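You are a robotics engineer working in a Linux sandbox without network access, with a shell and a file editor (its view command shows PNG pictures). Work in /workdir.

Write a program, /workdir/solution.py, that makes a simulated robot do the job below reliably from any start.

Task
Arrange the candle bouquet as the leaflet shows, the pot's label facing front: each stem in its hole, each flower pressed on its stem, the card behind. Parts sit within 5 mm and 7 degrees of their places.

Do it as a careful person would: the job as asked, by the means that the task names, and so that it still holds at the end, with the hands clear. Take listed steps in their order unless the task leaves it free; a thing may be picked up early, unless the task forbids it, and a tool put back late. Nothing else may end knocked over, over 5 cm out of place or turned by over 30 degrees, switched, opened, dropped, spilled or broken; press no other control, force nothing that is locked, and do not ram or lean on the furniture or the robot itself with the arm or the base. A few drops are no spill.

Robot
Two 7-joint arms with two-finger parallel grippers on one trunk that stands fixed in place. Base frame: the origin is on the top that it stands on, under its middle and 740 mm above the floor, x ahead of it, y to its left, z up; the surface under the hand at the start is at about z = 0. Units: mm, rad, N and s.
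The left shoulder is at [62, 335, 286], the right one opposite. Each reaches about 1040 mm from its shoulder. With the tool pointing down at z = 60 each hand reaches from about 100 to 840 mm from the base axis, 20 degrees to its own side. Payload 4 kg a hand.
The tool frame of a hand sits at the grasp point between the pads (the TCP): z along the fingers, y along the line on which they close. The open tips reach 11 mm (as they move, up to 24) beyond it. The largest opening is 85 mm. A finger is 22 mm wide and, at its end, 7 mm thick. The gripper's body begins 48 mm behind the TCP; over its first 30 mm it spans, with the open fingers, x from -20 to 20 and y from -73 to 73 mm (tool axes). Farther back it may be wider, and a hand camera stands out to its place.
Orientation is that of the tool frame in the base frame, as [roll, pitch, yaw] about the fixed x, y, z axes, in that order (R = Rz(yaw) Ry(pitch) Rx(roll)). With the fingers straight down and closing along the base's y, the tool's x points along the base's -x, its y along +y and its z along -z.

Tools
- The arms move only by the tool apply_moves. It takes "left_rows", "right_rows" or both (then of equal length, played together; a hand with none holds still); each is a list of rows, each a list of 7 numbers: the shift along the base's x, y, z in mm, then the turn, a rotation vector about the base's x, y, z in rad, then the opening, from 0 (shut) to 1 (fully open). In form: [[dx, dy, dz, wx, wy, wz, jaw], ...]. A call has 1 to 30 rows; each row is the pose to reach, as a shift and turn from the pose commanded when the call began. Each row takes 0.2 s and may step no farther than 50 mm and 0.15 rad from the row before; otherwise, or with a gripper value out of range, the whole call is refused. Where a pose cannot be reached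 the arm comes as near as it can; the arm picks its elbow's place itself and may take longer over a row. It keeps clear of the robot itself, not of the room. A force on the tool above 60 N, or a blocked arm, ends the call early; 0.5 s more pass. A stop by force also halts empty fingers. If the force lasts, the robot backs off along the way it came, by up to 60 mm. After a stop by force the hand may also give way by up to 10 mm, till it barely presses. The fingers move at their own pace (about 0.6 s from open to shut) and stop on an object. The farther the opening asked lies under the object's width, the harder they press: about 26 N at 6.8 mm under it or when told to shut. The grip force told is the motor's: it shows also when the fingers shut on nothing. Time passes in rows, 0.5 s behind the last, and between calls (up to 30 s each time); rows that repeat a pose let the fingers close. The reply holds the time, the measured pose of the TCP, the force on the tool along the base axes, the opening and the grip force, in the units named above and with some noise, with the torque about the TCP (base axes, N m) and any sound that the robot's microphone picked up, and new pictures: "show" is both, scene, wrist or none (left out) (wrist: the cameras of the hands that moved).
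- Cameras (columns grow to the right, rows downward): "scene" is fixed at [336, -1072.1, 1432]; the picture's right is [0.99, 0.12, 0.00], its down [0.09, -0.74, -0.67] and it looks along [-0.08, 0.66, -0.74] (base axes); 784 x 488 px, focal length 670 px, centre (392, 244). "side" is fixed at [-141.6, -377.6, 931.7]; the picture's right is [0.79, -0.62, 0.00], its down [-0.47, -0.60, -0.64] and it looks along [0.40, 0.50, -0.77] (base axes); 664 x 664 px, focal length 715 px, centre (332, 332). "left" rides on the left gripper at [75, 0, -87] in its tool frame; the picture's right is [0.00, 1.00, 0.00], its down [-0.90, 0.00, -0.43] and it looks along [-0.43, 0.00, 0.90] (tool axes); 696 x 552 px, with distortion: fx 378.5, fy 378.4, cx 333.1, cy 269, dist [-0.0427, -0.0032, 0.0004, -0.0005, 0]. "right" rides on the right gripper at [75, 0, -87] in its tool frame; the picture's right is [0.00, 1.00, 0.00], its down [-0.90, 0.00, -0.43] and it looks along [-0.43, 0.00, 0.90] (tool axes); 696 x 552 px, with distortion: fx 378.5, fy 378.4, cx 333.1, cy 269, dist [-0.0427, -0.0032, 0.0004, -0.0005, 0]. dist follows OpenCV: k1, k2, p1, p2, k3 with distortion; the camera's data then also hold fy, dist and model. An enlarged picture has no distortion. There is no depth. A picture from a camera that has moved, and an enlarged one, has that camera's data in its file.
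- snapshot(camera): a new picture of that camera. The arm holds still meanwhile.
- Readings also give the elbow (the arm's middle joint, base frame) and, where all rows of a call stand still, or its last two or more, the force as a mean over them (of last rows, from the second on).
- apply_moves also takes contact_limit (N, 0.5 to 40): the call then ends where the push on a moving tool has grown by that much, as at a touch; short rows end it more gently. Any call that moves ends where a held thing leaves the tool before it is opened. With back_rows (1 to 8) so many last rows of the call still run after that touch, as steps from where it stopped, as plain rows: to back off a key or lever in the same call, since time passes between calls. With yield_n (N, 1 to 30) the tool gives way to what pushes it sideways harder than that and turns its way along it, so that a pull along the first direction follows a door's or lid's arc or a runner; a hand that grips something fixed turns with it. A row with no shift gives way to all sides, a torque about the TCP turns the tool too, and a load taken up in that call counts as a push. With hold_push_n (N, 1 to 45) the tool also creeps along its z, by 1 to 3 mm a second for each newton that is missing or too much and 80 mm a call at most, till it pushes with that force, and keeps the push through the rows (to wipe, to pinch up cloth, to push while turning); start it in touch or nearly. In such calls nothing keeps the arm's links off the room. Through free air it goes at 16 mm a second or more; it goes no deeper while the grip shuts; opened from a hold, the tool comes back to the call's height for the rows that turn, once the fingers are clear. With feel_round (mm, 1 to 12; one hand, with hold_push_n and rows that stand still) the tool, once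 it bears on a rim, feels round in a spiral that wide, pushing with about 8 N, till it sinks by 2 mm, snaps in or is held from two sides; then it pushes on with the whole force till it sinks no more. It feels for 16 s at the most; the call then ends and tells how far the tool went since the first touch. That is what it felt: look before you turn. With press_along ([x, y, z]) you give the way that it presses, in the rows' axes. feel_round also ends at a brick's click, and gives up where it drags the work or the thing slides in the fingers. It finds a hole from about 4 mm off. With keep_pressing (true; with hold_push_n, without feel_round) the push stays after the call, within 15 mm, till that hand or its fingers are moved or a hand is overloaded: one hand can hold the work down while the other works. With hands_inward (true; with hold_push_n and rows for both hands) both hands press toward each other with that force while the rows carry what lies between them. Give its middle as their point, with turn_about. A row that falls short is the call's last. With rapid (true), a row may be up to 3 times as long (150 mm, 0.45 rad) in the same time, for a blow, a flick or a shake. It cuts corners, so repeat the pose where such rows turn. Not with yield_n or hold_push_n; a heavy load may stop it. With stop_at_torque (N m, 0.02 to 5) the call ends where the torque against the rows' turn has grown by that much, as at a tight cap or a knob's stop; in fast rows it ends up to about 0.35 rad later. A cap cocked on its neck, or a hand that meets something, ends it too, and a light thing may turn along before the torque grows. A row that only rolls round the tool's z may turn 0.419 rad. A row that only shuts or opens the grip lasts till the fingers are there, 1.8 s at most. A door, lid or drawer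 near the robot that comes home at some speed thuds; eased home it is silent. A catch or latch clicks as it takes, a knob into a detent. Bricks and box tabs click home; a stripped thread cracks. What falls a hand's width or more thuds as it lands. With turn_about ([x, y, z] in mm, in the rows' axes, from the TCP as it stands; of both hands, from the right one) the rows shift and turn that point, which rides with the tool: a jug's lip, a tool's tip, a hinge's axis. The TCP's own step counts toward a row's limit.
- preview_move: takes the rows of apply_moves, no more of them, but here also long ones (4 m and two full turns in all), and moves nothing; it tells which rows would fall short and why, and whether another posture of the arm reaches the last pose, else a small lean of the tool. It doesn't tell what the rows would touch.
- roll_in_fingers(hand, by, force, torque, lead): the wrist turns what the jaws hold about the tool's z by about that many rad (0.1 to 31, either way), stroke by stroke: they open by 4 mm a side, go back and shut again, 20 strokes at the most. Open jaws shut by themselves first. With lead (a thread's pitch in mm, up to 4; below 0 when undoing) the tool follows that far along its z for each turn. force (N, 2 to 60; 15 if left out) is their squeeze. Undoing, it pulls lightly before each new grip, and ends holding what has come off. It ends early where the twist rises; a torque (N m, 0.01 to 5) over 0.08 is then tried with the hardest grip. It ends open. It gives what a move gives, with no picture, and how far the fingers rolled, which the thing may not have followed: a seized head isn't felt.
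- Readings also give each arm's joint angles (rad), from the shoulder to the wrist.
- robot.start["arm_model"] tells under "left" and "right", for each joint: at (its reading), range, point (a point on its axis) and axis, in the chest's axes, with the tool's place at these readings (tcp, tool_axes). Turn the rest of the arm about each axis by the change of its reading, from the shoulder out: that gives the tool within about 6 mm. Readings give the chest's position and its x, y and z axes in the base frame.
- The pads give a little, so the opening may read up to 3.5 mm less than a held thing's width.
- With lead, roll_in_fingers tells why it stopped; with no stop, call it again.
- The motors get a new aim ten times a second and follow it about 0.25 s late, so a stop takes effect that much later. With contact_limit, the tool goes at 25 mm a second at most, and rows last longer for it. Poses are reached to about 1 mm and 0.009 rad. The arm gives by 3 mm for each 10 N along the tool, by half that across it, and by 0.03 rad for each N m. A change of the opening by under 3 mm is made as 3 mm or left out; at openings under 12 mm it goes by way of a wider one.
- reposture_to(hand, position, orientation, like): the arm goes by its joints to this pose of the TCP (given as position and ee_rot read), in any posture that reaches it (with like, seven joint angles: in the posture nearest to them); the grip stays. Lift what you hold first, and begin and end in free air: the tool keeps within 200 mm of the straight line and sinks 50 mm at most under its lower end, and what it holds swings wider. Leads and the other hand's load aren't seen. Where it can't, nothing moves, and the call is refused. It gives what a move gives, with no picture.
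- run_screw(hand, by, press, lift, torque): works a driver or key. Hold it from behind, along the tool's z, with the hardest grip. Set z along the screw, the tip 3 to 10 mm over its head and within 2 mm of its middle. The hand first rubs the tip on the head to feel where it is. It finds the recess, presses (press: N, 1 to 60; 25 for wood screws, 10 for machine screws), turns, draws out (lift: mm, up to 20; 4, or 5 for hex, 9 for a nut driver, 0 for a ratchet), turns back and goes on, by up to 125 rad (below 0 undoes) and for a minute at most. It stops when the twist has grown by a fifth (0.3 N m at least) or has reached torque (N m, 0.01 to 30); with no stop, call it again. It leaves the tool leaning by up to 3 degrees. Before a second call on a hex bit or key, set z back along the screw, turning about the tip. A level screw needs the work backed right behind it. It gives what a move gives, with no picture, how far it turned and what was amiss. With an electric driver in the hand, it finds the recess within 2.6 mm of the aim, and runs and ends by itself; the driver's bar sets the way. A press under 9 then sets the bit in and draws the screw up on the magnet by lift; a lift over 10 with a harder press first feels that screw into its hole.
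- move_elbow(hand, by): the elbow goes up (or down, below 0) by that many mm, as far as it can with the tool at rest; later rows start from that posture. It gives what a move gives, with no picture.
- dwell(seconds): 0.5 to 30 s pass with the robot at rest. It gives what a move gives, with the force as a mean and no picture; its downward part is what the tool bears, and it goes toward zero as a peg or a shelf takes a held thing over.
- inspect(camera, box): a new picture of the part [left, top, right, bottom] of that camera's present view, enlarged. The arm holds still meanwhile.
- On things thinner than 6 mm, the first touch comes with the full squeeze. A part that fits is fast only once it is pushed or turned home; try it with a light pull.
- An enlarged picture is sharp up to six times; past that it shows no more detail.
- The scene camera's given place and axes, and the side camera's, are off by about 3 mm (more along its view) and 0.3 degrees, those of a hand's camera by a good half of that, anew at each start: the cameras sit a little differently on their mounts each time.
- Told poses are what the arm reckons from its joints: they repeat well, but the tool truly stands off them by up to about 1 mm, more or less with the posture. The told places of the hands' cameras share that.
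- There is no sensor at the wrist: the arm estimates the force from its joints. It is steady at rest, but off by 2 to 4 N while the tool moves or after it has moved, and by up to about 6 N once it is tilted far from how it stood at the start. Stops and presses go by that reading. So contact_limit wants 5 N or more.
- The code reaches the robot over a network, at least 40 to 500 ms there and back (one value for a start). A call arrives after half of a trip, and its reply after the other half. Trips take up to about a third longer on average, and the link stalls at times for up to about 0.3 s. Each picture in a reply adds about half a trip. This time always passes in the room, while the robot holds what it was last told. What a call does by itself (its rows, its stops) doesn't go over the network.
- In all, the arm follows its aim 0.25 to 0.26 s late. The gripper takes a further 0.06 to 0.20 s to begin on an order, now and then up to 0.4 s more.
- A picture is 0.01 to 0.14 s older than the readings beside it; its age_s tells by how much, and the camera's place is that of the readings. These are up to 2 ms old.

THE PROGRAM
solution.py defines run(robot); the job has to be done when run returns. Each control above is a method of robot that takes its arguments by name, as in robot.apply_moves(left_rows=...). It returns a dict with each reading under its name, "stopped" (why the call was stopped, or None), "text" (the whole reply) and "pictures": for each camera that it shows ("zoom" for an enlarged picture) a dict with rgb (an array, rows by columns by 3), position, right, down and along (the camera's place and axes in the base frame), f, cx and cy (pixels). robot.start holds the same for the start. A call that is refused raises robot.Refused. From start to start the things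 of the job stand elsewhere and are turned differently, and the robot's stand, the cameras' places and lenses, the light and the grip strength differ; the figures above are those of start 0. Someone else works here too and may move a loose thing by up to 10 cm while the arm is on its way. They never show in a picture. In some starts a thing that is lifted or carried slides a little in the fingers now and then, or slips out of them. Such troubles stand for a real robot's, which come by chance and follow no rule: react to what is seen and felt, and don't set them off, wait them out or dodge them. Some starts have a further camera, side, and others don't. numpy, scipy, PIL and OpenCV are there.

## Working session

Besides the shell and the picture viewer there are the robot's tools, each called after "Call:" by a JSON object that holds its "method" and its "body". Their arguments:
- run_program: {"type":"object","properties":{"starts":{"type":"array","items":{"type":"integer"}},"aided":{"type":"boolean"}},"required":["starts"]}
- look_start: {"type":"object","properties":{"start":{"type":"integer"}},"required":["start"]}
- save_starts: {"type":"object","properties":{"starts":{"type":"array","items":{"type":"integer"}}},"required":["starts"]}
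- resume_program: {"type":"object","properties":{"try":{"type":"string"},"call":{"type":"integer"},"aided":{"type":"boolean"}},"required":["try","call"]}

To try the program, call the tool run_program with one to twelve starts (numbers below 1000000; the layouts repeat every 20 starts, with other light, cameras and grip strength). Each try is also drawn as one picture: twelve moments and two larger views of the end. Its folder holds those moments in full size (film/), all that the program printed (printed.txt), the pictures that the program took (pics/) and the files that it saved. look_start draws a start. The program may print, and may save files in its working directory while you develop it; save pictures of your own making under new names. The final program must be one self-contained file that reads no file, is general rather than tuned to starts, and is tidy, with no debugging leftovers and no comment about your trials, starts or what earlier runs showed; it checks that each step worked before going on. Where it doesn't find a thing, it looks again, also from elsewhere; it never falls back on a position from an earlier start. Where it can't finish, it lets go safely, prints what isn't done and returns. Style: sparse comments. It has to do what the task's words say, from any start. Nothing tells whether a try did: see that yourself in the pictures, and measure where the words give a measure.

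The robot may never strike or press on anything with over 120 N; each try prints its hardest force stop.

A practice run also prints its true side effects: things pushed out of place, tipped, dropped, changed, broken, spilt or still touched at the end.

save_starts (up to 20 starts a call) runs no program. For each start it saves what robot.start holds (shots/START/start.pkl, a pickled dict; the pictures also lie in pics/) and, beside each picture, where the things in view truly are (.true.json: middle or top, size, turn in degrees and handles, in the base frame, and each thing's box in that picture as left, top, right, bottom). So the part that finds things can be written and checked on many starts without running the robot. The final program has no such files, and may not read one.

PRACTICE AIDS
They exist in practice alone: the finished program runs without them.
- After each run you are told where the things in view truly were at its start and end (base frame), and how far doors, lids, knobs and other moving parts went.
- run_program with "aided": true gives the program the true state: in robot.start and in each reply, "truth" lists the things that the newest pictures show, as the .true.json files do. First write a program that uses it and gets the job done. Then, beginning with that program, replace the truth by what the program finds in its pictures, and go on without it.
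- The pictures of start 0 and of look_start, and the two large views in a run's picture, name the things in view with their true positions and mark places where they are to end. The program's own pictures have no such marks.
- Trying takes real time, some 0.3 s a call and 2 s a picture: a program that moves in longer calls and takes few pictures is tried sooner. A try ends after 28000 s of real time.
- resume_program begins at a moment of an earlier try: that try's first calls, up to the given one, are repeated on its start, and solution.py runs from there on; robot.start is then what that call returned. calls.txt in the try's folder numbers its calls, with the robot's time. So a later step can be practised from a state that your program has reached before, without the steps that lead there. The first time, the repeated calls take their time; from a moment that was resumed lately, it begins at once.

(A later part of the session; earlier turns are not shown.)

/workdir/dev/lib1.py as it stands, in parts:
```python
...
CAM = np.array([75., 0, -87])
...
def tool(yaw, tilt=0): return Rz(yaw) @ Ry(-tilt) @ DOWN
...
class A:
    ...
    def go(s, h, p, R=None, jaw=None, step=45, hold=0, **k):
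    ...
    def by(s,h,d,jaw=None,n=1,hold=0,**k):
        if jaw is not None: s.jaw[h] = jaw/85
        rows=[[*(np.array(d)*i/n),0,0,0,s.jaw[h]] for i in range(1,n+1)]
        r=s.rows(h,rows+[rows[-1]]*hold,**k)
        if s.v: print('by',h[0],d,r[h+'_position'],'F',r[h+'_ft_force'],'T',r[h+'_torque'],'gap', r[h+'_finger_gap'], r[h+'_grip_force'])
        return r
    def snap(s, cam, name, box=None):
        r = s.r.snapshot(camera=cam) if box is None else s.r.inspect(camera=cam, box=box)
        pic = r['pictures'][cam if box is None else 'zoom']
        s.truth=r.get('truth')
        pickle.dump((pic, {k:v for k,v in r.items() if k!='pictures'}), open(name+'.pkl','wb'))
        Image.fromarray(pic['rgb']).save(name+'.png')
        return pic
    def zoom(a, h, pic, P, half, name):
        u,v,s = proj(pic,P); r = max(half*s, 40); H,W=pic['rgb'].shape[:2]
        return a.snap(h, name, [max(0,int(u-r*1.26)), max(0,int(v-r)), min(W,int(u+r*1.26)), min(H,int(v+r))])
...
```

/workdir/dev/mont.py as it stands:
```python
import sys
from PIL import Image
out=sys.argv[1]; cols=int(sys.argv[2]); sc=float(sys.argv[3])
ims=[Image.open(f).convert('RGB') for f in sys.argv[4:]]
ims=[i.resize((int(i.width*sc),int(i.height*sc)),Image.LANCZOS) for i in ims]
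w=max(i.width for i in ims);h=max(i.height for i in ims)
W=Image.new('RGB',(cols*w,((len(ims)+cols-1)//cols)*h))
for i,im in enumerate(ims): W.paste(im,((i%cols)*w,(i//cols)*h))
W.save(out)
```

Call:
{"method": "run_program", "body": {"starts": [4,6,7,9,10,11,12,13,14,15,16,17], "aided": true}}

```text
start 4: the program ran to its end; ended at 324 s after 215 calls; force stops 0; side effects: none; picture: runs/009_start4/film.png
truly, at the start (base frame, mm): long stem middle [438.0, 120.0, 78.0], turned -90.0 degrees; medium stem middle [339.0, 121.0, 63.0], turned -90.0 degrees; medium stem middle [389.0, 121.0, 63.0], turned -90.0 degrees; short stem middle [240.0, 120.0, 48.0], turned -90.0 degrees; short stem middle [190.0, 120.0, 48.0], turned -90.0 degrees; short stem middle [290.0, 120.0, 48.0], turned -90.0 degrees; card pick middle [317.0, 228.0, 98.0], turned -90.0 degrees; wax rose middle [315.0, -370.0, 49.0], turned -90.0 degrees; wax tulip middle [410.0, -370.0, 51.0], turned -90.0 degrees; wax tulip middle [220.0, -275.0, 51.0], turned -90.0 degrees; wax daisy middle [220.0, -370.0, 45.0], turned -90.0 degrees; wax rose middle [410.0, -275.0, 49.0], turned -90.0 degrees; wax daisy middle [315.0, -275.0, 45.0], turned -90.0 degrees; bouquet leaflet middle [587.0, -65.0, 133.0], turned -90.0 degrees; flower pot middle [315.0, -70.0, 44.0], turned -90.0 degrees; pale work board middle [315.0, -70.0, 19.0], turned -90.0 degrees
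truly, at the end (base frame, mm): long stem middle [315.0, -69.0, 103.0], turned 179.0 degrees; medium stem middle [342.0, -21.0, 88.0], turned -93.0 degrees; medium stem middle [343.0, -120.0, 88.0], turned -105.0 degrees; short stem middle [288.0, -22.0, 73.0], turned -129.0 degrees; short stem middle [258.0, -70.0, 73.0], turned -90.0 degrees; short stem middle [286.0, -119.0, 73.0], turned -91.0 degrees; card pick middle [369.0, -71.0, 123.0], turned -90.0 degrees; wax rose middle [257.0, -70.0, 122.0], turned -90.0 degrees; wax tulip middle [340.0, -21.0, 154.0], turned -97.0 degrees; wax tulip middle [344.0, -122.0, 154.0], turned -84.0 degrees; wax daisy middle [285.0, -119.0, 118.0], turned -90.0 degrees; wax rose middle [314.0, -68.0, 182.0], turned -89.0 degrees; wax daisy middle [289.0, -23.0, 118.0], turned -90.0 degrees; flower pot middle [315.0, -70.0, 44.0], turned -90.0 degrees
card left grip (8.0, 23.5) slide [ 0.  1. -4.] tilt 1 t 311.8
1/14.6/11.3 1/11/14.1 1/12.8/13.6 1/9.7/11.7 1/12.9/14 1/12.5/11.9

start 6: the program ran to its end; ended at 319 s after 215 calls; force stops 0; side effects: none; picture: runs/009_start6/film.png
truly, at the start (base frame, mm): long stem middle [438.0, 120.0, 78.0], turned -90.0 degrees; medium stem middle [339.0, 121.0, 63.0], turned -90.0 degrees; medium stem middle [389.0, 121.0, 63.0], turned -90.0 degrees; short stem middle [240.0, 120.0, 48.0], turned -90.0 degrees; short stem middle [190.0, 120.0, 48.0], turned -90.0 degrees; short stem middle [290.0, 120.0, 48.0], turned -90.0 degrees; card pick middle [317.0, 228.0, 98.0], turned -90.0 degrees; wax rose middle [315.0, -370.0, 49.0], turned -90.0 degrees; wax tulip middle [410.0, -370.0, 51.0], turned -90.0 degrees; wax tulip middle [220.0, -275.0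, 51.0], turned -90.0 degrees; wax daisy middle [220.0, -370.0, 45.0], turned -90.0 degrees; wax rose middle [410.0, -275.0, 49.0], turned -90.0 degrees; wax daisy middle [315.0, -275.0, 45.0], turned -90.0 degrees; bouquet leaflet middle [589.0, -53.0, 133.0], turned -91.0 degrees; flower pot middle [315.0, -70.0, 44.0], turned -90.0 degrees; pale work board middle [315.0, -70.0, 19.0], turned -90.0 degrees
truly, at the end (base frame, mm): long stem middle [316.0, -70.0, 103.0], turned 179.0 degrees; medium stem middle [343.0, -22.0, 88.0], turned -93.0 degrees; medium stem middle [342.0, -119.0, 88.0], turned -94.0 degrees; short stem middle [286.0, -22.0, 73.0], turned -90.0 degrees; short stem middle [259.0, -70.0, 73.0], turned -89.0 degrees; short stem middle [286.0, -118.0, 73.0], turned -91.0 degrees; card pick middle [370.0, -72.0, 123.0], turned -90.0 degrees; wax rose middle [260.0, -72.0, 122.0], turned -90.0 degrees; wax tulip middle [344.0, -24.0, 154.0], turned -90.0 degrees; wax tulip middle [340.0, -119.0, 154.0], turned -90.0 degrees; wax daisy middle [285.0, -118.0, 118.0], turned -89.0 degrees; wax rose middle [318.0, -70.0, 182.0], turned -90.0 degrees; wax daisy middle [285.0, -22.0, 118.0], turned -90.0 degrees; flower pot middle [315.0, -70.0, 44.0], turned -90.0 degrees
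1/10.1/17.1 1/8.9/16.1 1/1/15.9 1/8.9/15.8 1/10.4/18.4 1/9/16

start 7: the program ran to its end; ended at 359 s after 215 calls; force stops 0; side effects: none; picture: runs/009_start7/film.png
truly, at the start (base frame, mm): long stem middle [488.0, 170.0, 78.0], turned -90.0 degrees; medium stem middle [389.0, 171.0, 63.0], turned -90.0 degrees; medium stem middle [439.0, 171.0, 63.0], turned -90.0 degrees; short stem middle [290.0, 170.0, 48.0], turned -90.0 degrees; short stem middle [240.0, 170.0, 48.0], turned -90.0 degrees; short stem middle [340.0, 170.0, 48.0], turned -90.0 degrees; card pick middle [367.0, 278.0, 98.0], turned -90.0 degrees; wax rose middle [365.0, -320.0, 49.0], turned -90.0 degrees; wax tulip middle [460.0, -320.0, 51.0], turned -90.0 degrees; wax tulip middle [270.0, -225.0, 51.0], turned -90.0 degrees; wax daisy middle [270.0, -320.0, 45.0], turned -90.0 degrees; wax rose middle [460.0, -225.0, 49.0], turned -90.0 degrees; wax daisy middle [365.0, -225.0, 45.0], turned -90.0 degrees; flower pot middle [365.0, -20.0, 44.0], turned -90.0 degrees; pale work board middle [365.0, -20.0, 19.0], turned -90.0 degrees; bouquet leaflet middle [635.0, -20.0, 133.0], turned -90.0 degrees
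truly, at the end (base frame, mm): long stem middle [364.0, -20.0, 103.0], turned 180.0 degrees; medium stem middle [392.0, 28.0, 88.0], turned -90.0 degrees; medium stem middle [393.0, -69.0, 88.0], turned -91.0 degrees; short stem middle [338.0, 28.0, 73.0], turned -92.0 degrees; short stem middle [308.0, -20.0, 73.0], turned -88.0 degrees; short stem middle [336.0, -69.0, 73.0], turned -90.0 degrees; card pick middle [421.0, -22.0, 123.0], turned -90.0 degrees; wax rose middle [307.0, -21.0, 122.0], turned -90.0 degrees; wax tulip middle [389.0, 28.0, 154.0], turned -90.0 degrees; wax tulip middle [394.0, -71.0, 154.0], turned -90.0 degrees; wax daisy middle [335.0, -69.0, 118.0], turned -90.0 degrees; wax rose middle [362.0, -20.0, 182.0], turned -90.0 degrees; wax daisy middle [339.0, 28.0, 118.0], turned -90.0 degrees; flower pot middle [365.0, -20.0, 44.0], turned -90.0 degrees
1/10.8/13.2 1/11.8/14.7 1/13.3/15.1 1/10.5/14.2 1/9.9/12.9 1/10.2/14.3

start 9: the program ran to its end; ended at 305 s after 214 calls; force stops 0; side effects: none; picture: runs/009_start9/film.png
truly, at the start (base frame, mm): long stem middle [438.0, 70.0, 78.0], turned -90.0 degrees; medium stem middle [339.0, 71.0, 63.0], turned -90.0 degrees; medium stem middle [389.0, 71.0, 63.0], turned -90.0 degrees; short stem middle [240.0, 70.0, 48.0], turned -90.0 degrees; short stem middle [190.0, 70.0, 48.0], turned -90.0 degrees; short stem middle [290.0, 70.0, 48.0], turned -90.0 degrees; card pick middle [317.0, 178.0, 98.0], turned -90.0 degrees; wax rose middle [315.0, -420.0, 49.0], turned -90.0 degrees; wax tulip middle [410.0, -420.0, 51.0], turned -90.0 degrees; wax tulip middle [220.0, -325.0, 51.0], turned -90.0 degrees; wax daisy middle [220.0, -420.0, 45.0], turned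 -90.0 degrees; wax rose middle [410.0, -325.0, 49.0], turned -90.0 degrees; wax daisy middle [315.0, -325.0, 45.0], turned -90.0 degrees; bouquet leaflet middle [585.0, -120.0, 133.0], turned -90.0 degrees; flower pot middle [315.0, -120.0, 44.0], turned -90.0 degrees; pale work board middle [315.0, -120.0, 19.0], turned -90.0 degrees
truly, at the end (base frame, mm): long stem middle [313.0, -120.0, 103.0], turned 158.0 degrees; medium stem middle [342.0, -71.0, 88.0], turned -92.0 degrees; medium stem middle [342.0, -168.0, 88.0], turned -91.0 degrees; short stem middle [286.0, -72.0, 73.0], turned -90.0 degrees; short stem middle [259.0, -120.0, 73.0], turned -92.0 degrees; short stem middle [286.0, -169.0, 73.0], turned -90.0 degrees; card pick middle [370.0, -121.0, 123.0], turned -90.0 degrees; wax rose middle [260.0, -118.0, 122.0], turned -90.0 degrees; wax tulip middle [340.0, -70.0, 154.0], turned -90.0 degrees; wax tulip middle [341.0, -167.0, 154.0], turned -90.0 degrees; wax daisy middle [285.0, -169.0, 118.0], turned -89.0 degrees; wax rose middle [311.0, -119.0, 182.0], turned -90.0 degrees; wax daisy middle [285.0, -72.0, 118.0], turned -85.0 degrees; flower pot middle [315.0, -120.0, 44.0], turned -90.0 degrees
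1/12.3/14.2 1/12.6/15.3 1/1/14.9 1/13.7/13.3 1/2.8/15.5 1/11.4/13.2

start 10: the program ran to its end; ended at 338 s after 216 calls; force stops 0; side effects: none; picture: runs/009_start10/film.png
truly, at the start (base frame, mm): long stem middle [438.0, 120.0, 78.0], turned -90.0 degrees; medium stem middle [339.0, 121.0, 63.0], turned -90.0 degrees; medium stem middle [389.0, 121.0, 63.0], turned -90.0 degrees; short stem middle [240.0, 120.0, 48.0], turned -90.0 degrees; short stem middle [190.0, 120.0, 48.0], turned -90.0 degrees; short stem middle [290.0, 120.0, 48.0], turned -90.0 degrees; card pick middle [317.0, 228.0, 98.0], turned -90.0 degrees; wax rose middle [315.0, -370.0, 49.0], turned -90.0 degrees; wax tulip middle [410.0, -370.0, 51.0], turned -90.0 degrees; wax tulip middle [220.0, -275.0, 51.0], turned -90.0 degrees; wax daisy middle [220.0, -370.0, 45.0], turned -90.0 degrees; wax rose middle [410.0, -275.0, 49.0], turned -90.0 degrees; wax daisy middle [315.0, -275.0, 45.0], turned -90.0 degrees; flower pot middle [315.0, -70.0, 44.0], turned -90.0 degrees; bouquet leaflet middle [585.0, -70.0, 133.0], turned -90.0 degrees; pale work board middle [315.0, -70.0, 19.0], turned -90.0 degrees
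truly, at the end (base frame, mm): long stem middle [316.0, -69.0, 103.0], turned 177.0 degrees; medium stem middle [344.0, -21.0, 88.0], turned -91.0 degrees; medium stem middle [342.0, -118.0, 88.0], turned -91.0 degrees; short stem middle [286.0, -21.0, 73.0], turned -92.0 degrees; short stem middle [288.0, -118.0, 73.0], turned -92.0 degrees; card pick middle [372.0, -72.0, 123.0], turned -90.0 degrees; wax rose middle [260.0, -68.0, 122.0], turned -90.0 degrees; wax tulip middle [345.0, -21.0, 154.0], turned -90.0 degrees; wax tulip middle [339.0, -118.0, 154.0], turned -90.0 degrees; wax daisy middle [288.0, -118.0, 118.0], turned -90.0 degrees; wax rose middle [318.0, -68.0, 182.0], turned -92.0 degrees; wax daisy middle [285.0, -21.0, 118.0], turned -89.0 degrees; flower pot middle [315.0, -70.0, 44.0], turned -90.0 degrees
rose right grip (42.4, 10.9) slide [-1. -0. -2.] tilt 6 t 297.1
1/12.6/10.7 1/10.3/11.6 1/13/11.2 1/12/11.7 1/12.9/10.7 1/9.9/10.9

start 11: the program ran to its end; ended at 318 s after 216 calls; force stops 0; side effects: none; picture: runs/009_start11/film.png
truly, at the start (base frame, mm): long stem middle [488.0, 170.0, 78.0], turned -90.0 degrees; medium stem middle [389.0, 171.0, 63.0], turned -90.0 degrees; medium stem middle [439.0, 171.0, 63.0], turned -90.0 degrees; short stem middle [290.0, 170.0, 48.0], turned -90.0 degrees; short stem middle [240.0, 170.0, 48.0], turned -90.0 degrees; short stem middle [340.0, 170.0, 48.0], turned -90.0 degrees; card pick middle [367.0, 278.0, 98.0], turned -90.0 degrees; wax rose middle [365.0, -320.0, 49.0], turned -90.0 degrees; wax tulip middle [460.0, -320.0, 51.0], turned -90.0 degrees; wax tulip middle [270.0, -225.0, 51.0], turned -90.0 degrees; wax daisy middle [270.0, -320.0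, 45.0], turned -90.0 degrees; wax rose middle [460.0, -225.0, 49.0], turned -90.0 degrees; wax daisy middle [365.0, -225.0, 45.0], turned -90.0 degrees; flower pot middle [365.0, -20.0, 44.0], turned -90.0 degrees; bouquet leaflet middle [635.0, -20.0, 133.0], turned -90.0 degrees; pale work board middle [365.0, -20.0, 19.0], turned -90.0 degrees
truly, at the end (base frame, mm): long stem middle [366.0, -20.0, 103.0], turned 179.0 degrees; medium stem middle [392.0, 28.0, 88.0], turned -90.0 degrees; medium stem middle [392.0, -69.0, 88.0], turned -90.0 degrees; short stem middle [337.0, 28.0, 73.0], turned -93.0 degrees; short stem middle [308.0, -20.0, 73.0], turned -87.0 degrees; short stem middle [336.0, -68.0, 73.0], turned -57.0 degrees; card pick middle [421.0, -22.0, 123.0], turned -90.0 degrees; wax rose middle [307.0, -21.0, 122.0], turned -89.0 degrees; wax tulip middle [390.0, 28.0, 154.0], turned -83.0 degrees; wax tulip middle [390.0, -70.0, 154.0], turned -89.0 degrees; wax daisy middle [335.0, -68.0, 118.0], turned -89.0 degrees; wax rose middle [368.0, -19.0, 182.0], turned -90.0 degrees; wax daisy middle [336.0, 27.0, 118.0], turned -91.0 degrees; flower pot middle [365.0, -20.0, 44.0], turned -90.0 degrees
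1/10.1/15.8 1/10.9/18.3 1/13.3/18.4 1/10.3/17.3 1/11.5/16.5 1/11/17.1

start 12: the program ran to its end; ended at 320 s after 214 calls; force stops 0; side effects: none; picture: runs/009_start12/film.png
truly, at the start (base frame, mm): long stem middle [488.0, 20.0, 78.0], turned -90.0 degrees; medium stem middle [389.0, 21.0, 63.0], turned -90.0 degrees; medium stem middle [439.0, 21.0, 63.0], turned -90.0 degrees; short stem middle [290.0, 20.0, 48.0], turned -90.0 degrees; short stem middle [240.0, 20.0, 48.0], turned -90.0 degrees; short stem middle [340.0, 20.0, 48.0], turned -90.0 degrees; card pick middle [367.0, 129.0, 98.0], turned -90.0 degrees; wax rose middle [365.0, -470.0, 49.0], turned -90.0 degrees; wax tulip middle [460.0, -470.0, 51.0], turned -90.0 degrees; wax tulip middle [270.0, -375.0, 51.0], turned -90.0 degrees; wax daisy middle [270.0, -470.0, 45.0], turned -90.0 degrees; wax rose middle [460.0, -375.0, 49.0], turned -90.0 degrees; wax daisy middle [365.0, -375.0, 45.0], turned -90.0 degrees; bouquet leaflet middle [635.0, -170.0, 133.0], turned -90.0 degrees; flower pot middle [365.0, -170.0, 44.0], turned -90.0 degrees; pale work board middle [365.0, -170.0, 19.0], turned -90.0 degrees
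truly, at the end (base frame, mm): long stem middle [365.0, -168.0, 103.0], turned 180.0 degrees; medium stem middle [392.0, -122.0, 88.0], turned -91.0 degrees; medium stem middle [394.0, -219.0, 88.0], turned -92.0 degrees; short stem middle [336.0, -121.0, 73.0], turned -91.0 degrees; short stem middle [309.0, -170.0, 73.0], turned -91.0 degrees; short stem middle [336.0, -219.0, 73.0], turned -91.0 degrees; card pick middle [420.0, -169.0, 123.0], turned -90.0 degrees; wax rose middle [308.0, -168.0, 122.0], turned -91.0 degrees; wax tulip middle [390.0, -122.0, 154.0], turned -90.0 degrees; wax tulip middle [395.0, -221.0, 154.0], turned -90.0 degrees; wax daisy middle [335.0, -219.0, 118.0], turned -90.0 degrees; wax rose middle [365.0, -165.0, 183.0], turned -90.0 degrees; wax daisy middle [335.0, -121.0, 118.0], turned -90.0 degrees; flower pot middle [365.0, -170.0, 44.0], turned -90.0 degrees
1/12.8/16.9 1/1.7/19.4 1/1.5/18.3 1/13.3/16.6 1/13/19.1 0/0.2/17

start 13: the program ran to its end; ended at 348 s after 219 calls; force stops 0; side effects: none; picture: runs/009_start13/film.png
truly, at the start (base frame, mm): long stem middle [438.0, 70.0, 78.0], turned -90.0 degrees; medium stem middle [339.0, 71.0, 63.0], turned -90.0 degrees; medium stem middle [389.0, 71.0, 63.0], turned -90.0 degrees; short stem middle [240.0, 70.0, 48.0], turned -90.0 degrees; short stem middle [190.0, 70.0, 48.0], turned -90.0 degrees; short stem middle [290.0, 70.0, 48.0], turned -90.0 degrees; card pick middle [317.0, 179.0, 98.0], turned -90.0 degrees; wax rose middle [315.0, -420.0, 49.0], turned -90.0 degrees; wax tulip middle [410.0, -420.0, 51.0], turned -90.0 degrees; wax tulip middle [220.0, -325.0, 51.0], turned -90.0 degrees; wax daisy middle [220.0, -420.0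, 45.0], turned -90.0 degrees; wax rose middle [410.0, -325.0, 49.0], turned -90.0 degrees; wax daisy middle [315.0, -325.0, 45.0], turned -90.0 degrees; bouquet leaflet middle [585.0, -120.0, 133.0], turned -90.0 degrees; flower pot middle [315.0, -120.0, 44.0], turned -90.0 degrees; pale work board middle [315.0, -120.0, 19.0], turned -90.0 degrees
truly, at the end (base frame, mm): long stem middle [316.0, -119.0, 103.0], turned 178.0 degrees; medium stem middle [344.0, -71.0, 88.0], turned -91.0 degrees; medium stem middle [344.0, -169.0, 88.0], turned -91.0 degrees; short stem middle [287.0, -72.0, 73.0], turned -91.0 degrees; short stem middle [259.0, -119.0, 73.0], turned -90.0 degrees; short stem middle [286.0, -168.0, 73.0], turned -93.0 degrees; card pick middle [370.0, -122.0, 123.0], turned -90.0 degrees; wax rose middle [260.0, -118.0, 122.0], turned -90.0 degrees; wax tulip middle [345.0, -71.0, 154.0], turned -89.0 degrees; wax tulip middle [346.0, -169.0, 154.0], turned -90.0 degrees; wax daisy middle [285.0, -168.0, 118.0], turned -91.0 degrees; wax rose middle [317.0, -118.0, 183.0], turned -89.0 degrees; wax daisy middle [288.0, -73.0, 118.0], turned -90.0 degrees; flower pot middle [315.0, -120.0, 44.0], turned -90.0 degrees
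card left grip (8.2, 24.0) slide [ 0.  1. -8.] tilt 1 t 334.7
1/12.4/12.1 1/12.6/14.7 1/16.2/14 1/12.7/11.8 1/12.5/11.1 0/7.7/11.9

start 14: the program ran to its end; ended at 320 s after 220 calls; force stops 0; side effects: none; picture: runs/009_start14/film.png
truly, at the start (base frame, mm): long stem middle [438.0, 120.0, 78.0], turned -90.0 degrees; medium stem middle [339.0, 121.0, 63.0], turned -90.0 degrees; medium stem middle [389.0, 121.0, 63.0], turned -90.0 degrees; short stem middle [240.0, 120.0, 48.0], turned -90.0 degrees; short stem middle [190.0, 120.0, 48.0], turned -90.0 degrees; short stem middle [290.0, 120.0, 48.0], turned -90.0 degrees; card pick middle [317.0, 228.0, 98.0], turned -90.0 degrees; wax rose middle [315.0, -370.0, 49.0], turned -90.0 degrees; wax tulip middle [410.0, -370.0, 51.0], turned -90.0 degrees; wax tulip middle [220.0, -275.0, 51.0], turned -90.0 degrees; wax daisy middle [220.0, -370.0, 45.0], turned -90.0 degrees; wax rose middle [410.0, -275.0, 49.0], turned -90.0 degrees; wax daisy middle [315.0, -275.0, 45.0], turned -90.0 degrees; bouquet leaflet middle [585.0, -70.0, 133.0], turned -90.0 degrees; flower pot middle [315.0, -70.0, 44.0], turned -90.0 degrees; pale work board middle [315.0, -70.0, 19.0], turned -90.0 degrees
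truly, at the end (base frame, mm): long stem middle [315.0, -69.0, 103.0], turned 175.0 degrees; medium stem middle [342.0, -22.0, 88.0], turned -90.0 degrees; medium stem middle [342.0, -118.0, 88.0], turned -89.0 degrees; short stem middle [288.0, -22.0, 73.0], turned -91.0 degrees; short stem middle [259.0, -70.0, 73.0], turned -90.0 degrees; short stem middle [286.0, -118.0, 73.0], turned -91.0 degrees; card pick middle [371.0, -72.0, 123.0], turned -90.0 degrees; wax rose middle [260.0, -71.0, 122.0], turned -90.0 degrees; wax tulip middle [339.0, -22.0, 155.0], turned -89.0 degrees; wax tulip middle [341.0, -116.0, 154.0], turned -90.0 degrees; wax daisy middle [285.0, -118.0, 118.0], turned -90.0 degrees; wax rose middle [315.0, -67.0, 183.0], turned -89.0 degrees; wax daisy middle [289.0, -22.0, 118.0], turned -90.0 degrees; flower pot middle [315.0, -70.0, 44.0], turned -90.0 degrees
1/9.4/15.3 1/10.6/15.8 1/1.4/14.9 0/-0.3/15.8 1/10.4/15.5 0/13.1/15.4

start 15: the program ran to its end; ended at 307 s after 220 calls; force stops 0; side effects: none; picture: runs/009_start15/film.png
truly, at the start (base frame, mm): long stem middle [438.0, 120.0, 78.0], turned -90.0 degrees; medium stem middle [339.0, 121.0, 63.0], turned -90.0 degrees; medium stem middle [389.0, 121.0, 63.0], turned -90.0 degrees; short stem middle [240.0, 120.0, 48.0], turned -90.0 degrees; short stem middle [190.0, 120.0, 48.0], turned -90.0 degrees; short stem middle [290.0, 120.0, 48.0], turned -90.0 degrees; card pick middle [317.0, 228.0, 98.0], turned -90.0 degrees; wax rose middle [315.0, -370.0, 49.0], turned -90.0 degrees; wax tulip middle [410.0, -370.0, 51.0], turned -90.0 degrees; wax tulip middle [220.0, -275.0, 51.0], turned -90.0 degrees; wax daisy middle [220.0, -370.0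, 45.0], turned -90.0 degrees; wax rose middle [410.0, -275.0, 49.0], turned -90.0 degrees; wax daisy middle [315.0, -275.0, 45.0], turned -90.0 degrees; bouquet leaflet middle [585.0, -70.0, 133.0], turned -90.0 degrees; flower pot middle [315.0, -70.0, 44.0], turned -90.0 degrees; pale work board middle [315.0, -70.0, 19.0], turned -90.0 degrees
truly, at the end (base frame, mm): long stem middle [315.0, -68.0, 103.0], turned 179.0 degrees; medium stem middle [343.0, -22.0, 88.0], turned -92.0 degrees; medium stem middle [342.0, -118.0, 88.0], turned -113.0 degrees; short stem middle [288.0, -22.0, 73.0], turned -92.0 degrees; short stem middle [259.0, -70.0, 73.0], turned -87.0 degrees; short stem middle [287.0, -119.0, 73.0], turned -90.0 degrees; card pick middle [372.0, -72.0, 123.0], turned -90.0 degrees; wax rose middle [259.0, -68.0, 122.0], turned -89.0 degrees; wax tulip middle [342.0, -24.0, 154.0], turned -90.0 degrees; wax tulip middle [341.0, -117.0, 154.0], turned -90.0 degrees; wax daisy middle [286.0, -120.0, 118.0], turned -90.0 degrees; wax rose middle [315.0, -65.0, 183.0], turned -90.0 degrees; wax daisy middle [289.0, -22.0, 118.0], turned -83.0 degrees; flower pot middle [315.0, -70.0, 44.0], turned -90.0 degrees
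card left grip (7.9, 25.8) slide [ 1.  0. -5.] tilt 2 t 297.0
1/2.5/16.6 1/12.3/15.9 1/14.6/15.5 1/9/15.4 1/13.6/15.9 0/12.7/14.8

start 16: the program ran to its end; ended at 364 s after 215 calls; force stops 0; side effects: none; picture: runs/009_start16/film.png
truly, at the start (base frame, mm): long stem middle [438.0, 120.0, 78.0], turned -90.0 degrees; medium stem middle [339.0, 121.0, 63.0], turned -90.0 degrees; medium stem middle [389.0, 121.0, 63.0], turned -90.0 degrees; short stem middle [240.0, 120.0, 48.0], turned -90.0 degrees; short stem middle [190.0, 120.0, 48.0], turned -90.0 degrees; short stem middle [290.0, 120.0, 48.0], turned -90.0 degrees; card pick middle [317.0, 228.0, 98.0], turned -90.0 degrees; wax rose middle [315.0, -370.0, 49.0], turned -90.0 degrees; wax tulip middle [410.0, -370.0, 51.0], turned -90.0 degrees; wax tulip middle [220.0, -275.0, 51.0], turned -90.0 degrees; wax daisy middle [220.0, -370.0, 45.0], turned -90.0 degrees; wax rose middle [410.0, -275.0, 49.0], turned -90.0 degrees; wax daisy middle [315.0, -275.0, 45.0], turned -90.0 degrees; bouquet leaflet middle [585.0, -70.0, 133.0], turned -90.0 degrees; flower pot middle [315.0, -70.0, 44.0], turned -90.0 degrees; pale work board middle [315.0, -70.0, 19.0], turned -90.0 degrees
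truly, at the end (base frame, mm): long stem middle [315.0, -68.0, 103.0], turned 178.0 degrees; medium stem middle [343.0, -22.0, 88.0], turned -90.0 degrees; medium stem middle [343.0, -118.0, 88.0], turned -93.0 degrees; short stem middle [286.0, -22.0, 73.0], turned -90.0 degrees; short stem middle [287.0, -119.0, 73.0], turned -90.0 degrees; card pick middle [371.0, -72.0, 123.0], turned -90.0 degrees; wax rose middle [261.0, -70.0, 122.0], turned -90.0 degrees; wax tulip middle [343.0, -24.0, 154.0], turned -90.0 degrees; wax tulip middle [343.0, -117.0, 154.0], turned -90.0 degrees; wax daisy middle [287.0, -120.0, 118.0], turned -90.0 degrees; wax rose middle [315.0, -66.0, 182.0], turned -90.0 degrees; wax daisy middle [285.0, -21.0, 118.0], turned -84.0 degrees; flower pot middle [315.0, -70.0, 44.0], turned -90.0 degrees
1/5/20.6 1/10.2/18.5 1/2.8/20 1/12.6/18.8 1/12.5/20 1/13.6/19

start 17: the program ran to its end; ended at 349 s after 215 calls; force stops 0; side effects: none; picture: runs/009_start17/film.png
truly, at the start (base frame, mm): long stem middle [438.0, 120.0, 78.0], turned -90.0 degrees; medium stem middle [339.0, 121.0, 63.0], turned -90.0 degrees; medium stem middle [389.0, 121.0, 63.0], turned -90.0 degrees; short stem middle [240.0, 120.0, 48.0], turned -90.0 degrees; short stem middle [190.0, 120.0, 48.0], turned -90.0 degrees; short stem middle [290.0, 120.0, 48.0], turned -90.0 degrees; card pick middle [317.0, 229.0, 98.0], turned -90.0 degrees; wax rose middle [315.0, -370.0, 49.0], turned -90.0 degrees; wax tulip middle [410.0, -370.0, 51.0], turned -90.0 degrees; wax tulip middle [220.0, -275.0, 51.0], turned -90.0 degrees; wax daisy middle [220.0, -370.0, 45.0], turned -90.0 degrees; wax rose middle [410.0, -275.0, 49.0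], turned -90.0 degrees; wax daisy middle [315.0, -275.0, 45.0], turned -90.0 degrees; flower pot middle [315.0, -70.0, 44.0], turned -90.0 degrees; bouquet leaflet middle [585.0, -70.0, 133.0], turned -90.0 degrees; pale work board middle [315.0, -70.0, 19.0], turned -90.0 degrees
truly, at the end (base frame, mm): long stem middle [316.0, -69.0, 103.0], turned 179.0 degrees; medium stem middle [342.0, -22.0, 88.0], turned -91.0 degrees; medium stem middle [343.0, -119.0, 88.0], turned -90.0 degrees; short stem middle [286.0, -22.0, 73.0], turned -90.0 degrees; short stem middle [259.0, -70.0, 73.0], turned -89.0 degrees; short stem middle [286.0, -118.0, 73.0], turned -90.0 degrees; card pick middle [372.0, -72.0, 123.0], turned -90.0 degrees; wax rose middle [259.0, -72.0, 122.0], turned -89.0 degrees; wax tulip middle [340.0, -23.0, 154.0], turned -90.0 degrees; wax tulip middle [342.0, -121.0, 154.0], turned -90.0 degrees; wax daisy middle [285.0, -118.0, 118.0], turned -90.0 degrees; wax rose middle [318.0, -69.0, 182.0], turned -90.0 degrees; wax daisy middle [285.0, -22.0, 118.0], turned -89.0 degrees; flower pot middle [315.0, -70.0, 44.0], turned -90.0 degrees
1/11.4/20.7 1/12.6/19.2 1/15.7/18.9 1/11.7/18.6 1/10.4/18.6 1/11.6/19.2
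```

```bash
cd /workdir; cat dev/lib1.py > solution.py; cat >> solution.py <<'E'
def run(robot):
    a = A(robot)
    P=np.array([365.,-70,0])
    L,R='left','right'
    a.v=False
    a.go(L,[380,300,350],tool(180)); a.go(R,[380,-380,350],tool(180))
    for h in (L,R):
        print(h,a.last[h+'_elbow'],a.last[h+'_joint angles'])
        a.last=robot.move_elbow(hand=h,by=200); print(a.last[h+'_elbow'],a.last[h+'_joint angles'],a.last['stopped'],a.last['clock'])
    for h,ys in ((L,(180,90,260,180)),(R,(180,110,270,180))):
        for i,(y,t,d) in enumerate(zip(ys,(0,10,10,-25),(230,190,190,170))):
            Rt=tool(y,t); al=Rt@np.array([-.3,0,.95])
            a.go(h,P+[0,0,75]-al*d-Rt@CAM,Rt); a.snap(h,f'cal_{h}{i}')
        a.go(h,[380,300 if h==L else -380,350],tool(180))
    print(robot.preview_move(left_rows=[[0,0,-100,0,0,0,1],[-250,0,-250,0,0,0,1],[0,-100,0,0,0,3.1,1]])['text'])
    # left camera looks at the right hand
    a.go(R,[365,-330,200],tool(180))
    Rr=tool(270,62)
    a.go(L,[365,50,300],tool(270)); a.go(L,[365,-20,260],Rr)
    a.go(L,np.array([365,70,260])-Rr@CAM,Rr)
    a.snap(L,'g0')
    a.go(R,[365,-330,200],tool(270)); a.snap(L,'g1')
    a.by(R,[0,0,0],jaw=43,hold=3); a.snap(L,'g2')
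    a.by(R,[0,0,0],jaw=7,hold=3); a.snap(L,'g3')
    a.go(R,[365,-330,200],tool(180))
    for n,o,w,z in [('rose',(0,-300),42.5,60),('tulip',(95,-300),35,60),('daisy',(0,-205),44,56)]:
        F=P+[*o,0]; Rt=tool(180,20)
        a.go(R,F+[0,0,150],Rt,jaw=60); a.go(R,F+[0,0,z],Rt); a.go(R,F+[0,0,z],Rt)
        a.by(R,[0,0,0],jaw=w+2,hold=1); a.by(R,[0,0,0],jaw=w-5,hold=3)
        pic=a.snap(R,n+'_own'); a.snap(R,n+'_ownz',[220,220,450,440])
        a.go(R,F+[0,0,100],Rt); a.go(R,[365,-250,290],Rt); a.go(R,[365,-250,290],Rt)
        pic=a.snap(L,n+'_side'); a.zoom(L,pic,[365,-250,278],36,n+'_sidez')
        a.go(R,[365,-250,290],tool(270,20)); a.zoom(L,pic,[365,-250,278],36,n+'_sidez2')
        a.go(R,[365,-250,290],Rt)
        a.go(R,F+[0,0,100],Rt); a.go(R,F+[0,0,z+18],Rt); a.go(R,F+[0,0,z+18],Rt); a.by(R,[0,0,-18],n=4,contact_limit=6)
        a.by(R,[0,0,0],jaw=60,hold=2); a.go(R,F+[0,0,150],Rt)
E
```

```text
(no output)
```

Call:
{"method": "run_program", "body": {"starts": [5], "aided": true}}

```text
start 5: the program ran to its end; ended at 172 s after 101 calls; force stops 0; side effects: none; picture: runs/010_start5/film.png
truly, at the start (base frame, mm): long stem middle [488.0, 120.0, 78.0], turned -90.0 degrees; medium stem middle [389.0, 121.0, 63.0], turned -90.0 degrees; medium stem middle [439.0, 121.0, 63.0], turned -90.0 degrees; short stem middle [290.0, 120.0, 48.0], turned -90.0 degrees; short stem middle [240.0, 120.0, 48.0], turned -90.0 degrees; short stem middle [340.0, 120.0, 48.0], turned -90.0 degrees; card pick middle [367.0, 228.0, 98.0], turned -90.0 degrees; wax rose middle [365.0, -370.0, 49.0], turned -90.0 degrees; wax tulip middle [460.0, -370.0, 51.0], turned -90.0 degrees; wax tulip middle [270.0, -275.0, 51.0], turned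 -90.0 degrees; wax daisy middle [270.0, -370.0, 45.0], turned -90.0 degrees; wax rose middle [460.0, -275.0, 49.0], turned -90.0 degrees; wax daisy middle [365.0, -275.0, 45.0], turned -90.0 degrees; flower pot middle [365.0, -70.0, 44.0], turned -90.0 degrees; bouquet leaflet middle [639.0, -98.0, 133.0], turned -90.0 degrees; pale work board middle [365.0, -70.0, 19.0], turned -90.0 degrees
truly, at the end (base frame, mm): long stem middle [488.0, 120.0, 78.0], turned -90.0 degrees; medium stem middle [389.0, 121.0, 63.0], turned -90.0 degrees; medium stem middle [439.0, 121.0, 63.0], turned -90.0 degrees; short stem middle [290.0, 120.0, 48.0], turned -90.0 degrees; short stem middle [240.0, 120.0, 48.0], turned -90.0 degrees; short stem middle [340.0, 120.0, 48.0], turned -90.0 degrees; card pick middle [368.0, 229.0, 98.0], turned -90.0 degrees; wax rose middle [388.0, -383.0, 33.0], turned -119.0 degrees; wax tulip middle [460.0, -370.0, 51.0], turned -96.0 degrees; wax tulip middle [270.0, -275.0, 51.0], turned -90.0 degrees; wax daisy middle [270.0, -370.0, 45.0], turned -90.0 degrees; wax rose middle [460.0, -275.0, 49.0], turned -90.0 degrees; wax daisy middle [365.0, -276.0, 45.0], turned -105.0 degrees; flower pot middle [365.0, -70.0, 44.0], turned -90.0 degrees; pale work board middle [365.0, -70.0, 19.0], turned -90.0 degrees; bouquet leaflet middle [639.0, -98.0, 133.0], turned -90.0 degrees
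left [71.9, 342.9, 706.1] [-0.431, 0.047, -0.543, 1.682, 0.023, 1.421, -0.113]
[72.0, 342.1, 706.0] [-0.431, 0.047, -0.543, 1.682, 0.023, 1.421, -0.113] None 13.4
right [71.1, -341.9, 706.0] [-0.482, 0.042, -0.332, 1.681, 0.009, 1.421, 0.15]
[71.1, -341.9, 706.0] [-0.482, 0.042, -0.332, 1.681, 0.009, 1.421, 0.15] None 14.5
left hand would fall short: row 2, 3 (row 2: joint 4 at its end (1 is at the shoulder); short by 105.0 mm and 0.0 rad; another posture of the arm reaches the last pose)
STOP stopped in row 4 (right hand): the force on the tool changed by as much as was asked; the commanded pose now lies on the row's line, as far along as the tool got
TEXT ["stopped in row 4 (right hand): the force on the tool changed by as much as was asked; the commanded pose now lies on the row's line, as far along as the tool got"]
STOP stopped in row 4 (right hand): the force on the tool changed by as much as was asked; the commanded pose now lies on the row's line, as far along as the tool got
TEXT ["stopped in row 4 (right hand): the force on the tool changed by as much as was asked; the commanded pose now lies on the row's line, as far along as the tool got"]
```

```bash
cd /workdir; R=$(ls -d runs/* | tail -1); python3 dev/mont.py dev/m.png 3 0.75 $R/{g0,g1,g3,rose_ownz,tulip_ownz,daisy_ownz,rose_sidez,tulip_sidez,daisy_sidez}.png
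```

```text
(no output)
```

View /workdir/dev/m.png

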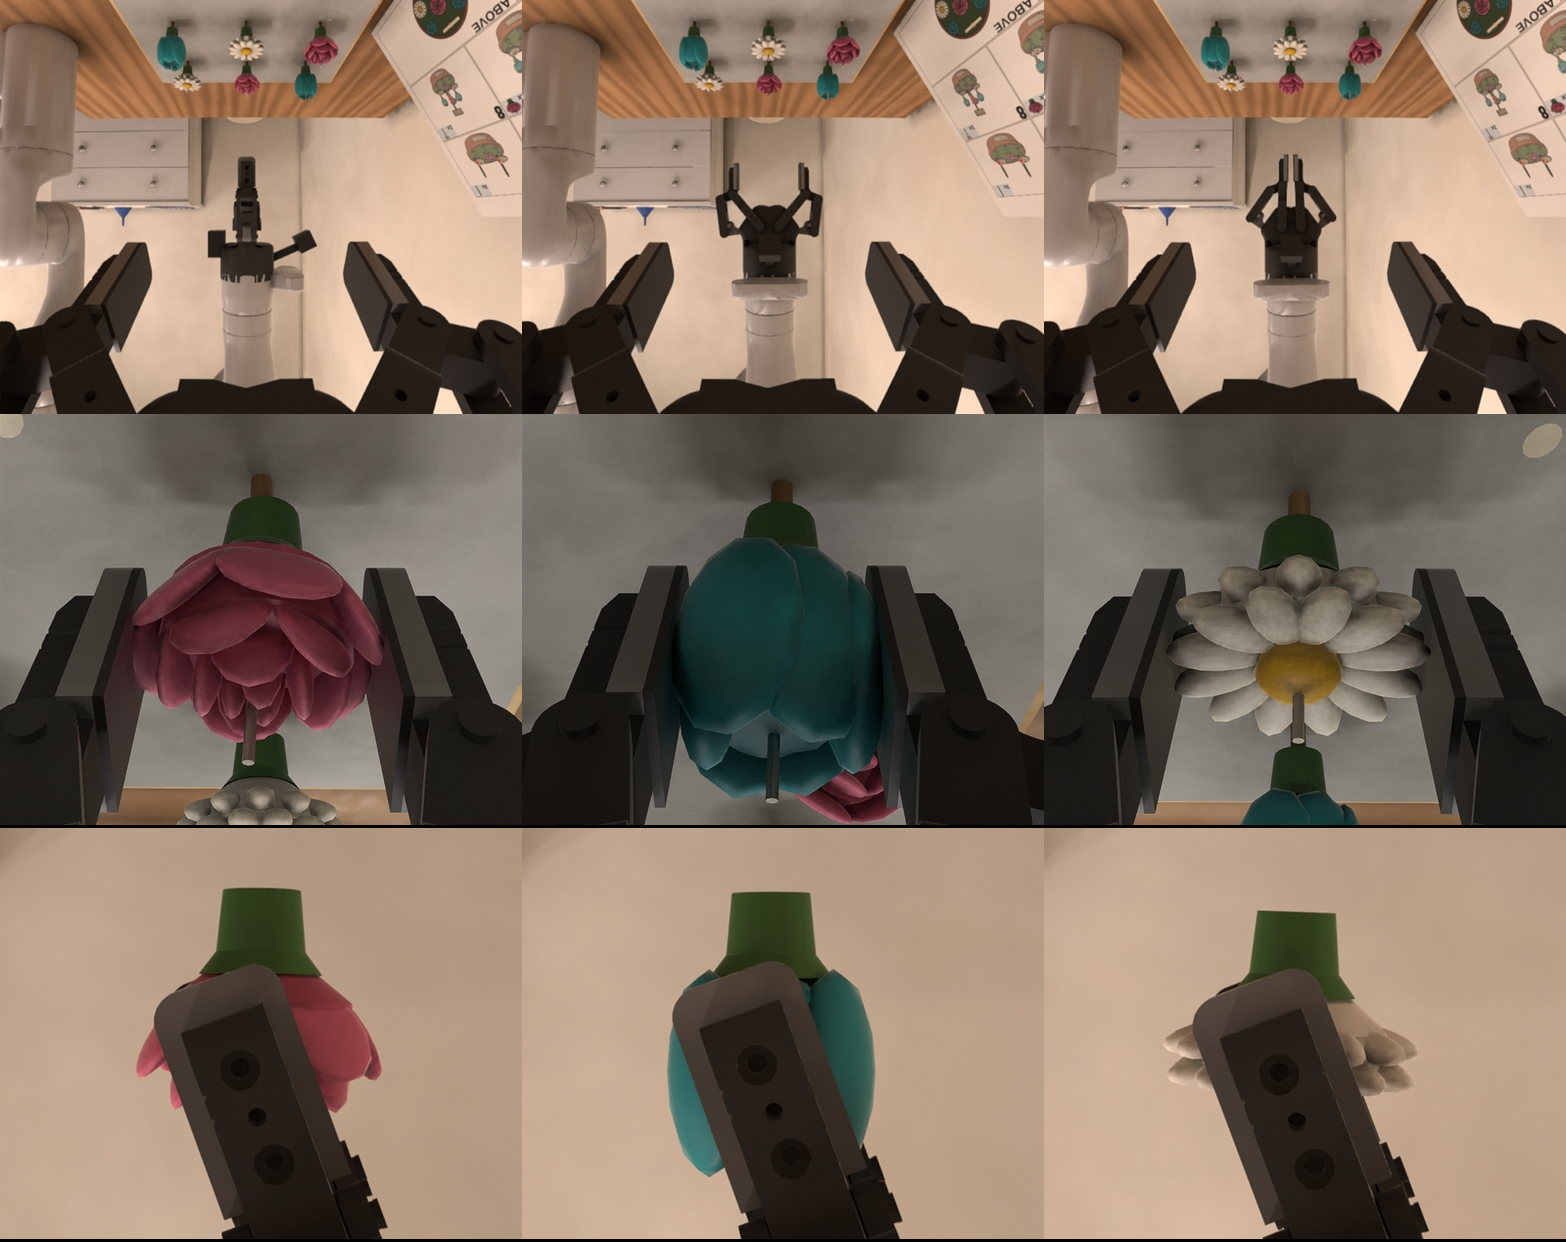

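```bash
cd /workdir; cat > dev/grid.py <<'E'
import pickle,numpy as np,cv2,sys
from scipy.spatial.transform import Rotation as Rot
def rect(f,origin,ex,ez,xr,zr,s,step):
    pic,r=pickle.load(open(f,'rb'))
    X,Z=np.meshgrid(np.arange(xr[0],xr[1],1/s),np.arange(zr[1],zr[0],-1/s))
    P=origin+X[...,None]*ex+Z[...,None]*ez-pic['position']
    z=P@pic['along']; x=P@pic['right']/z; y=P@pic['down']/z
    if 'dist' in pic:
        k=pic['dist']; r2=x*x+y*y; g=1+k[0]*r2+k[1]*r2*r2; x=x*g;y=y*g
    im=cv2.remap(pic['rgb'],(pic['cx']+pic['f']*x-.5).astype('f4'),(pic['cy']+pic['f']*y-.5).astype('f4'),cv2.INTER_CUBIC)
    im=(255*(im/255)**.7).astype('u1'); ov=im.copy()
    for v in range(xr[0],xr[1],step):
        cv2.line(ov,(int((v-xr[0])*s),0),(int((v-xr[0])*s),9999),(0,0,255) if v else (255,0,0),1); cv2.putText(im,str(v),(int((v-xr[0])*s),10),0,.35,(0,0,0))
    for v in range(zr[0],zr[1],step):
        cv2.line(ov,(0,int((zr[1]-v)*s)),(9999,int((zr[1]-v)*s)),(0,0,255) if v else (255,0,0),1); cv2.putText(im,str(v),(0,int((zr[1]-v)*s)),0,.35,(0,0,0))
    return cv2.addWeighted(im,.72,ov,.28,0)
if __name__=='__main__':
    D='runs/010_start5/'
    row=[];row2=[]
    for n,z in (('rose',60),('tulip',60),('daisy',56)):
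        pic,r=pickle.load(open(D+n+'_sidez2.pkl','rb'))
        row.append(rect(D+n+'_sidez2.pkl',np.array(r['right_position'])-[0,0,z-24],np.array([1,0,0]),np.array([0,0,1]),(-30,30),(-5,60),8,5))
    for g,ax in (('g0',0),('g1',1),('g3',1)):
        pic,r=pickle.load(open(D+g+'.pkl','rb')); R=Rot.from_euler('xyz',r['right_ee_rot']).as_matrix()
        row2.append(rect(D+g+'.pkl',np.array(r['right_position']),R[:,ax],-R[:,2],(-120,120),(-40,220),2,20))
    from PIL import Image
    Image.fromarray(np.vstack([np.hstack(row),np.hstack(row2)])).save('dev/m.png')
    pic,r=pickle.load(open(D+'rose_sidez2.pkl','rb')); print({k:v for k,v in pic.items() if k!='rgb'}); 
    for n in ('rose_side','tulip_own'):
        pic,r=pickle.load(open(D+n+'.pkl','rb')); print(r['clock'],[(t['centre'],t['tilt']) for t in r['truth'] if 'rose' in t['name']])
E
python3 dev/grid.py
```

```text
Traceback (most recent call last):
  File "/workdir/dev/grid.py", line 22, in <module>
    row.append(rect(D+n+'_sidez2.pkl',np.array(r['right_position'])-[0,0,z-24],np.array([1,0,0]),np.array([0,0,1]),(-30,30),(-5,60),8,5))
                                               ~^^^^^^^^^^^^^^^^^^
KeyError: 'right_position'
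```

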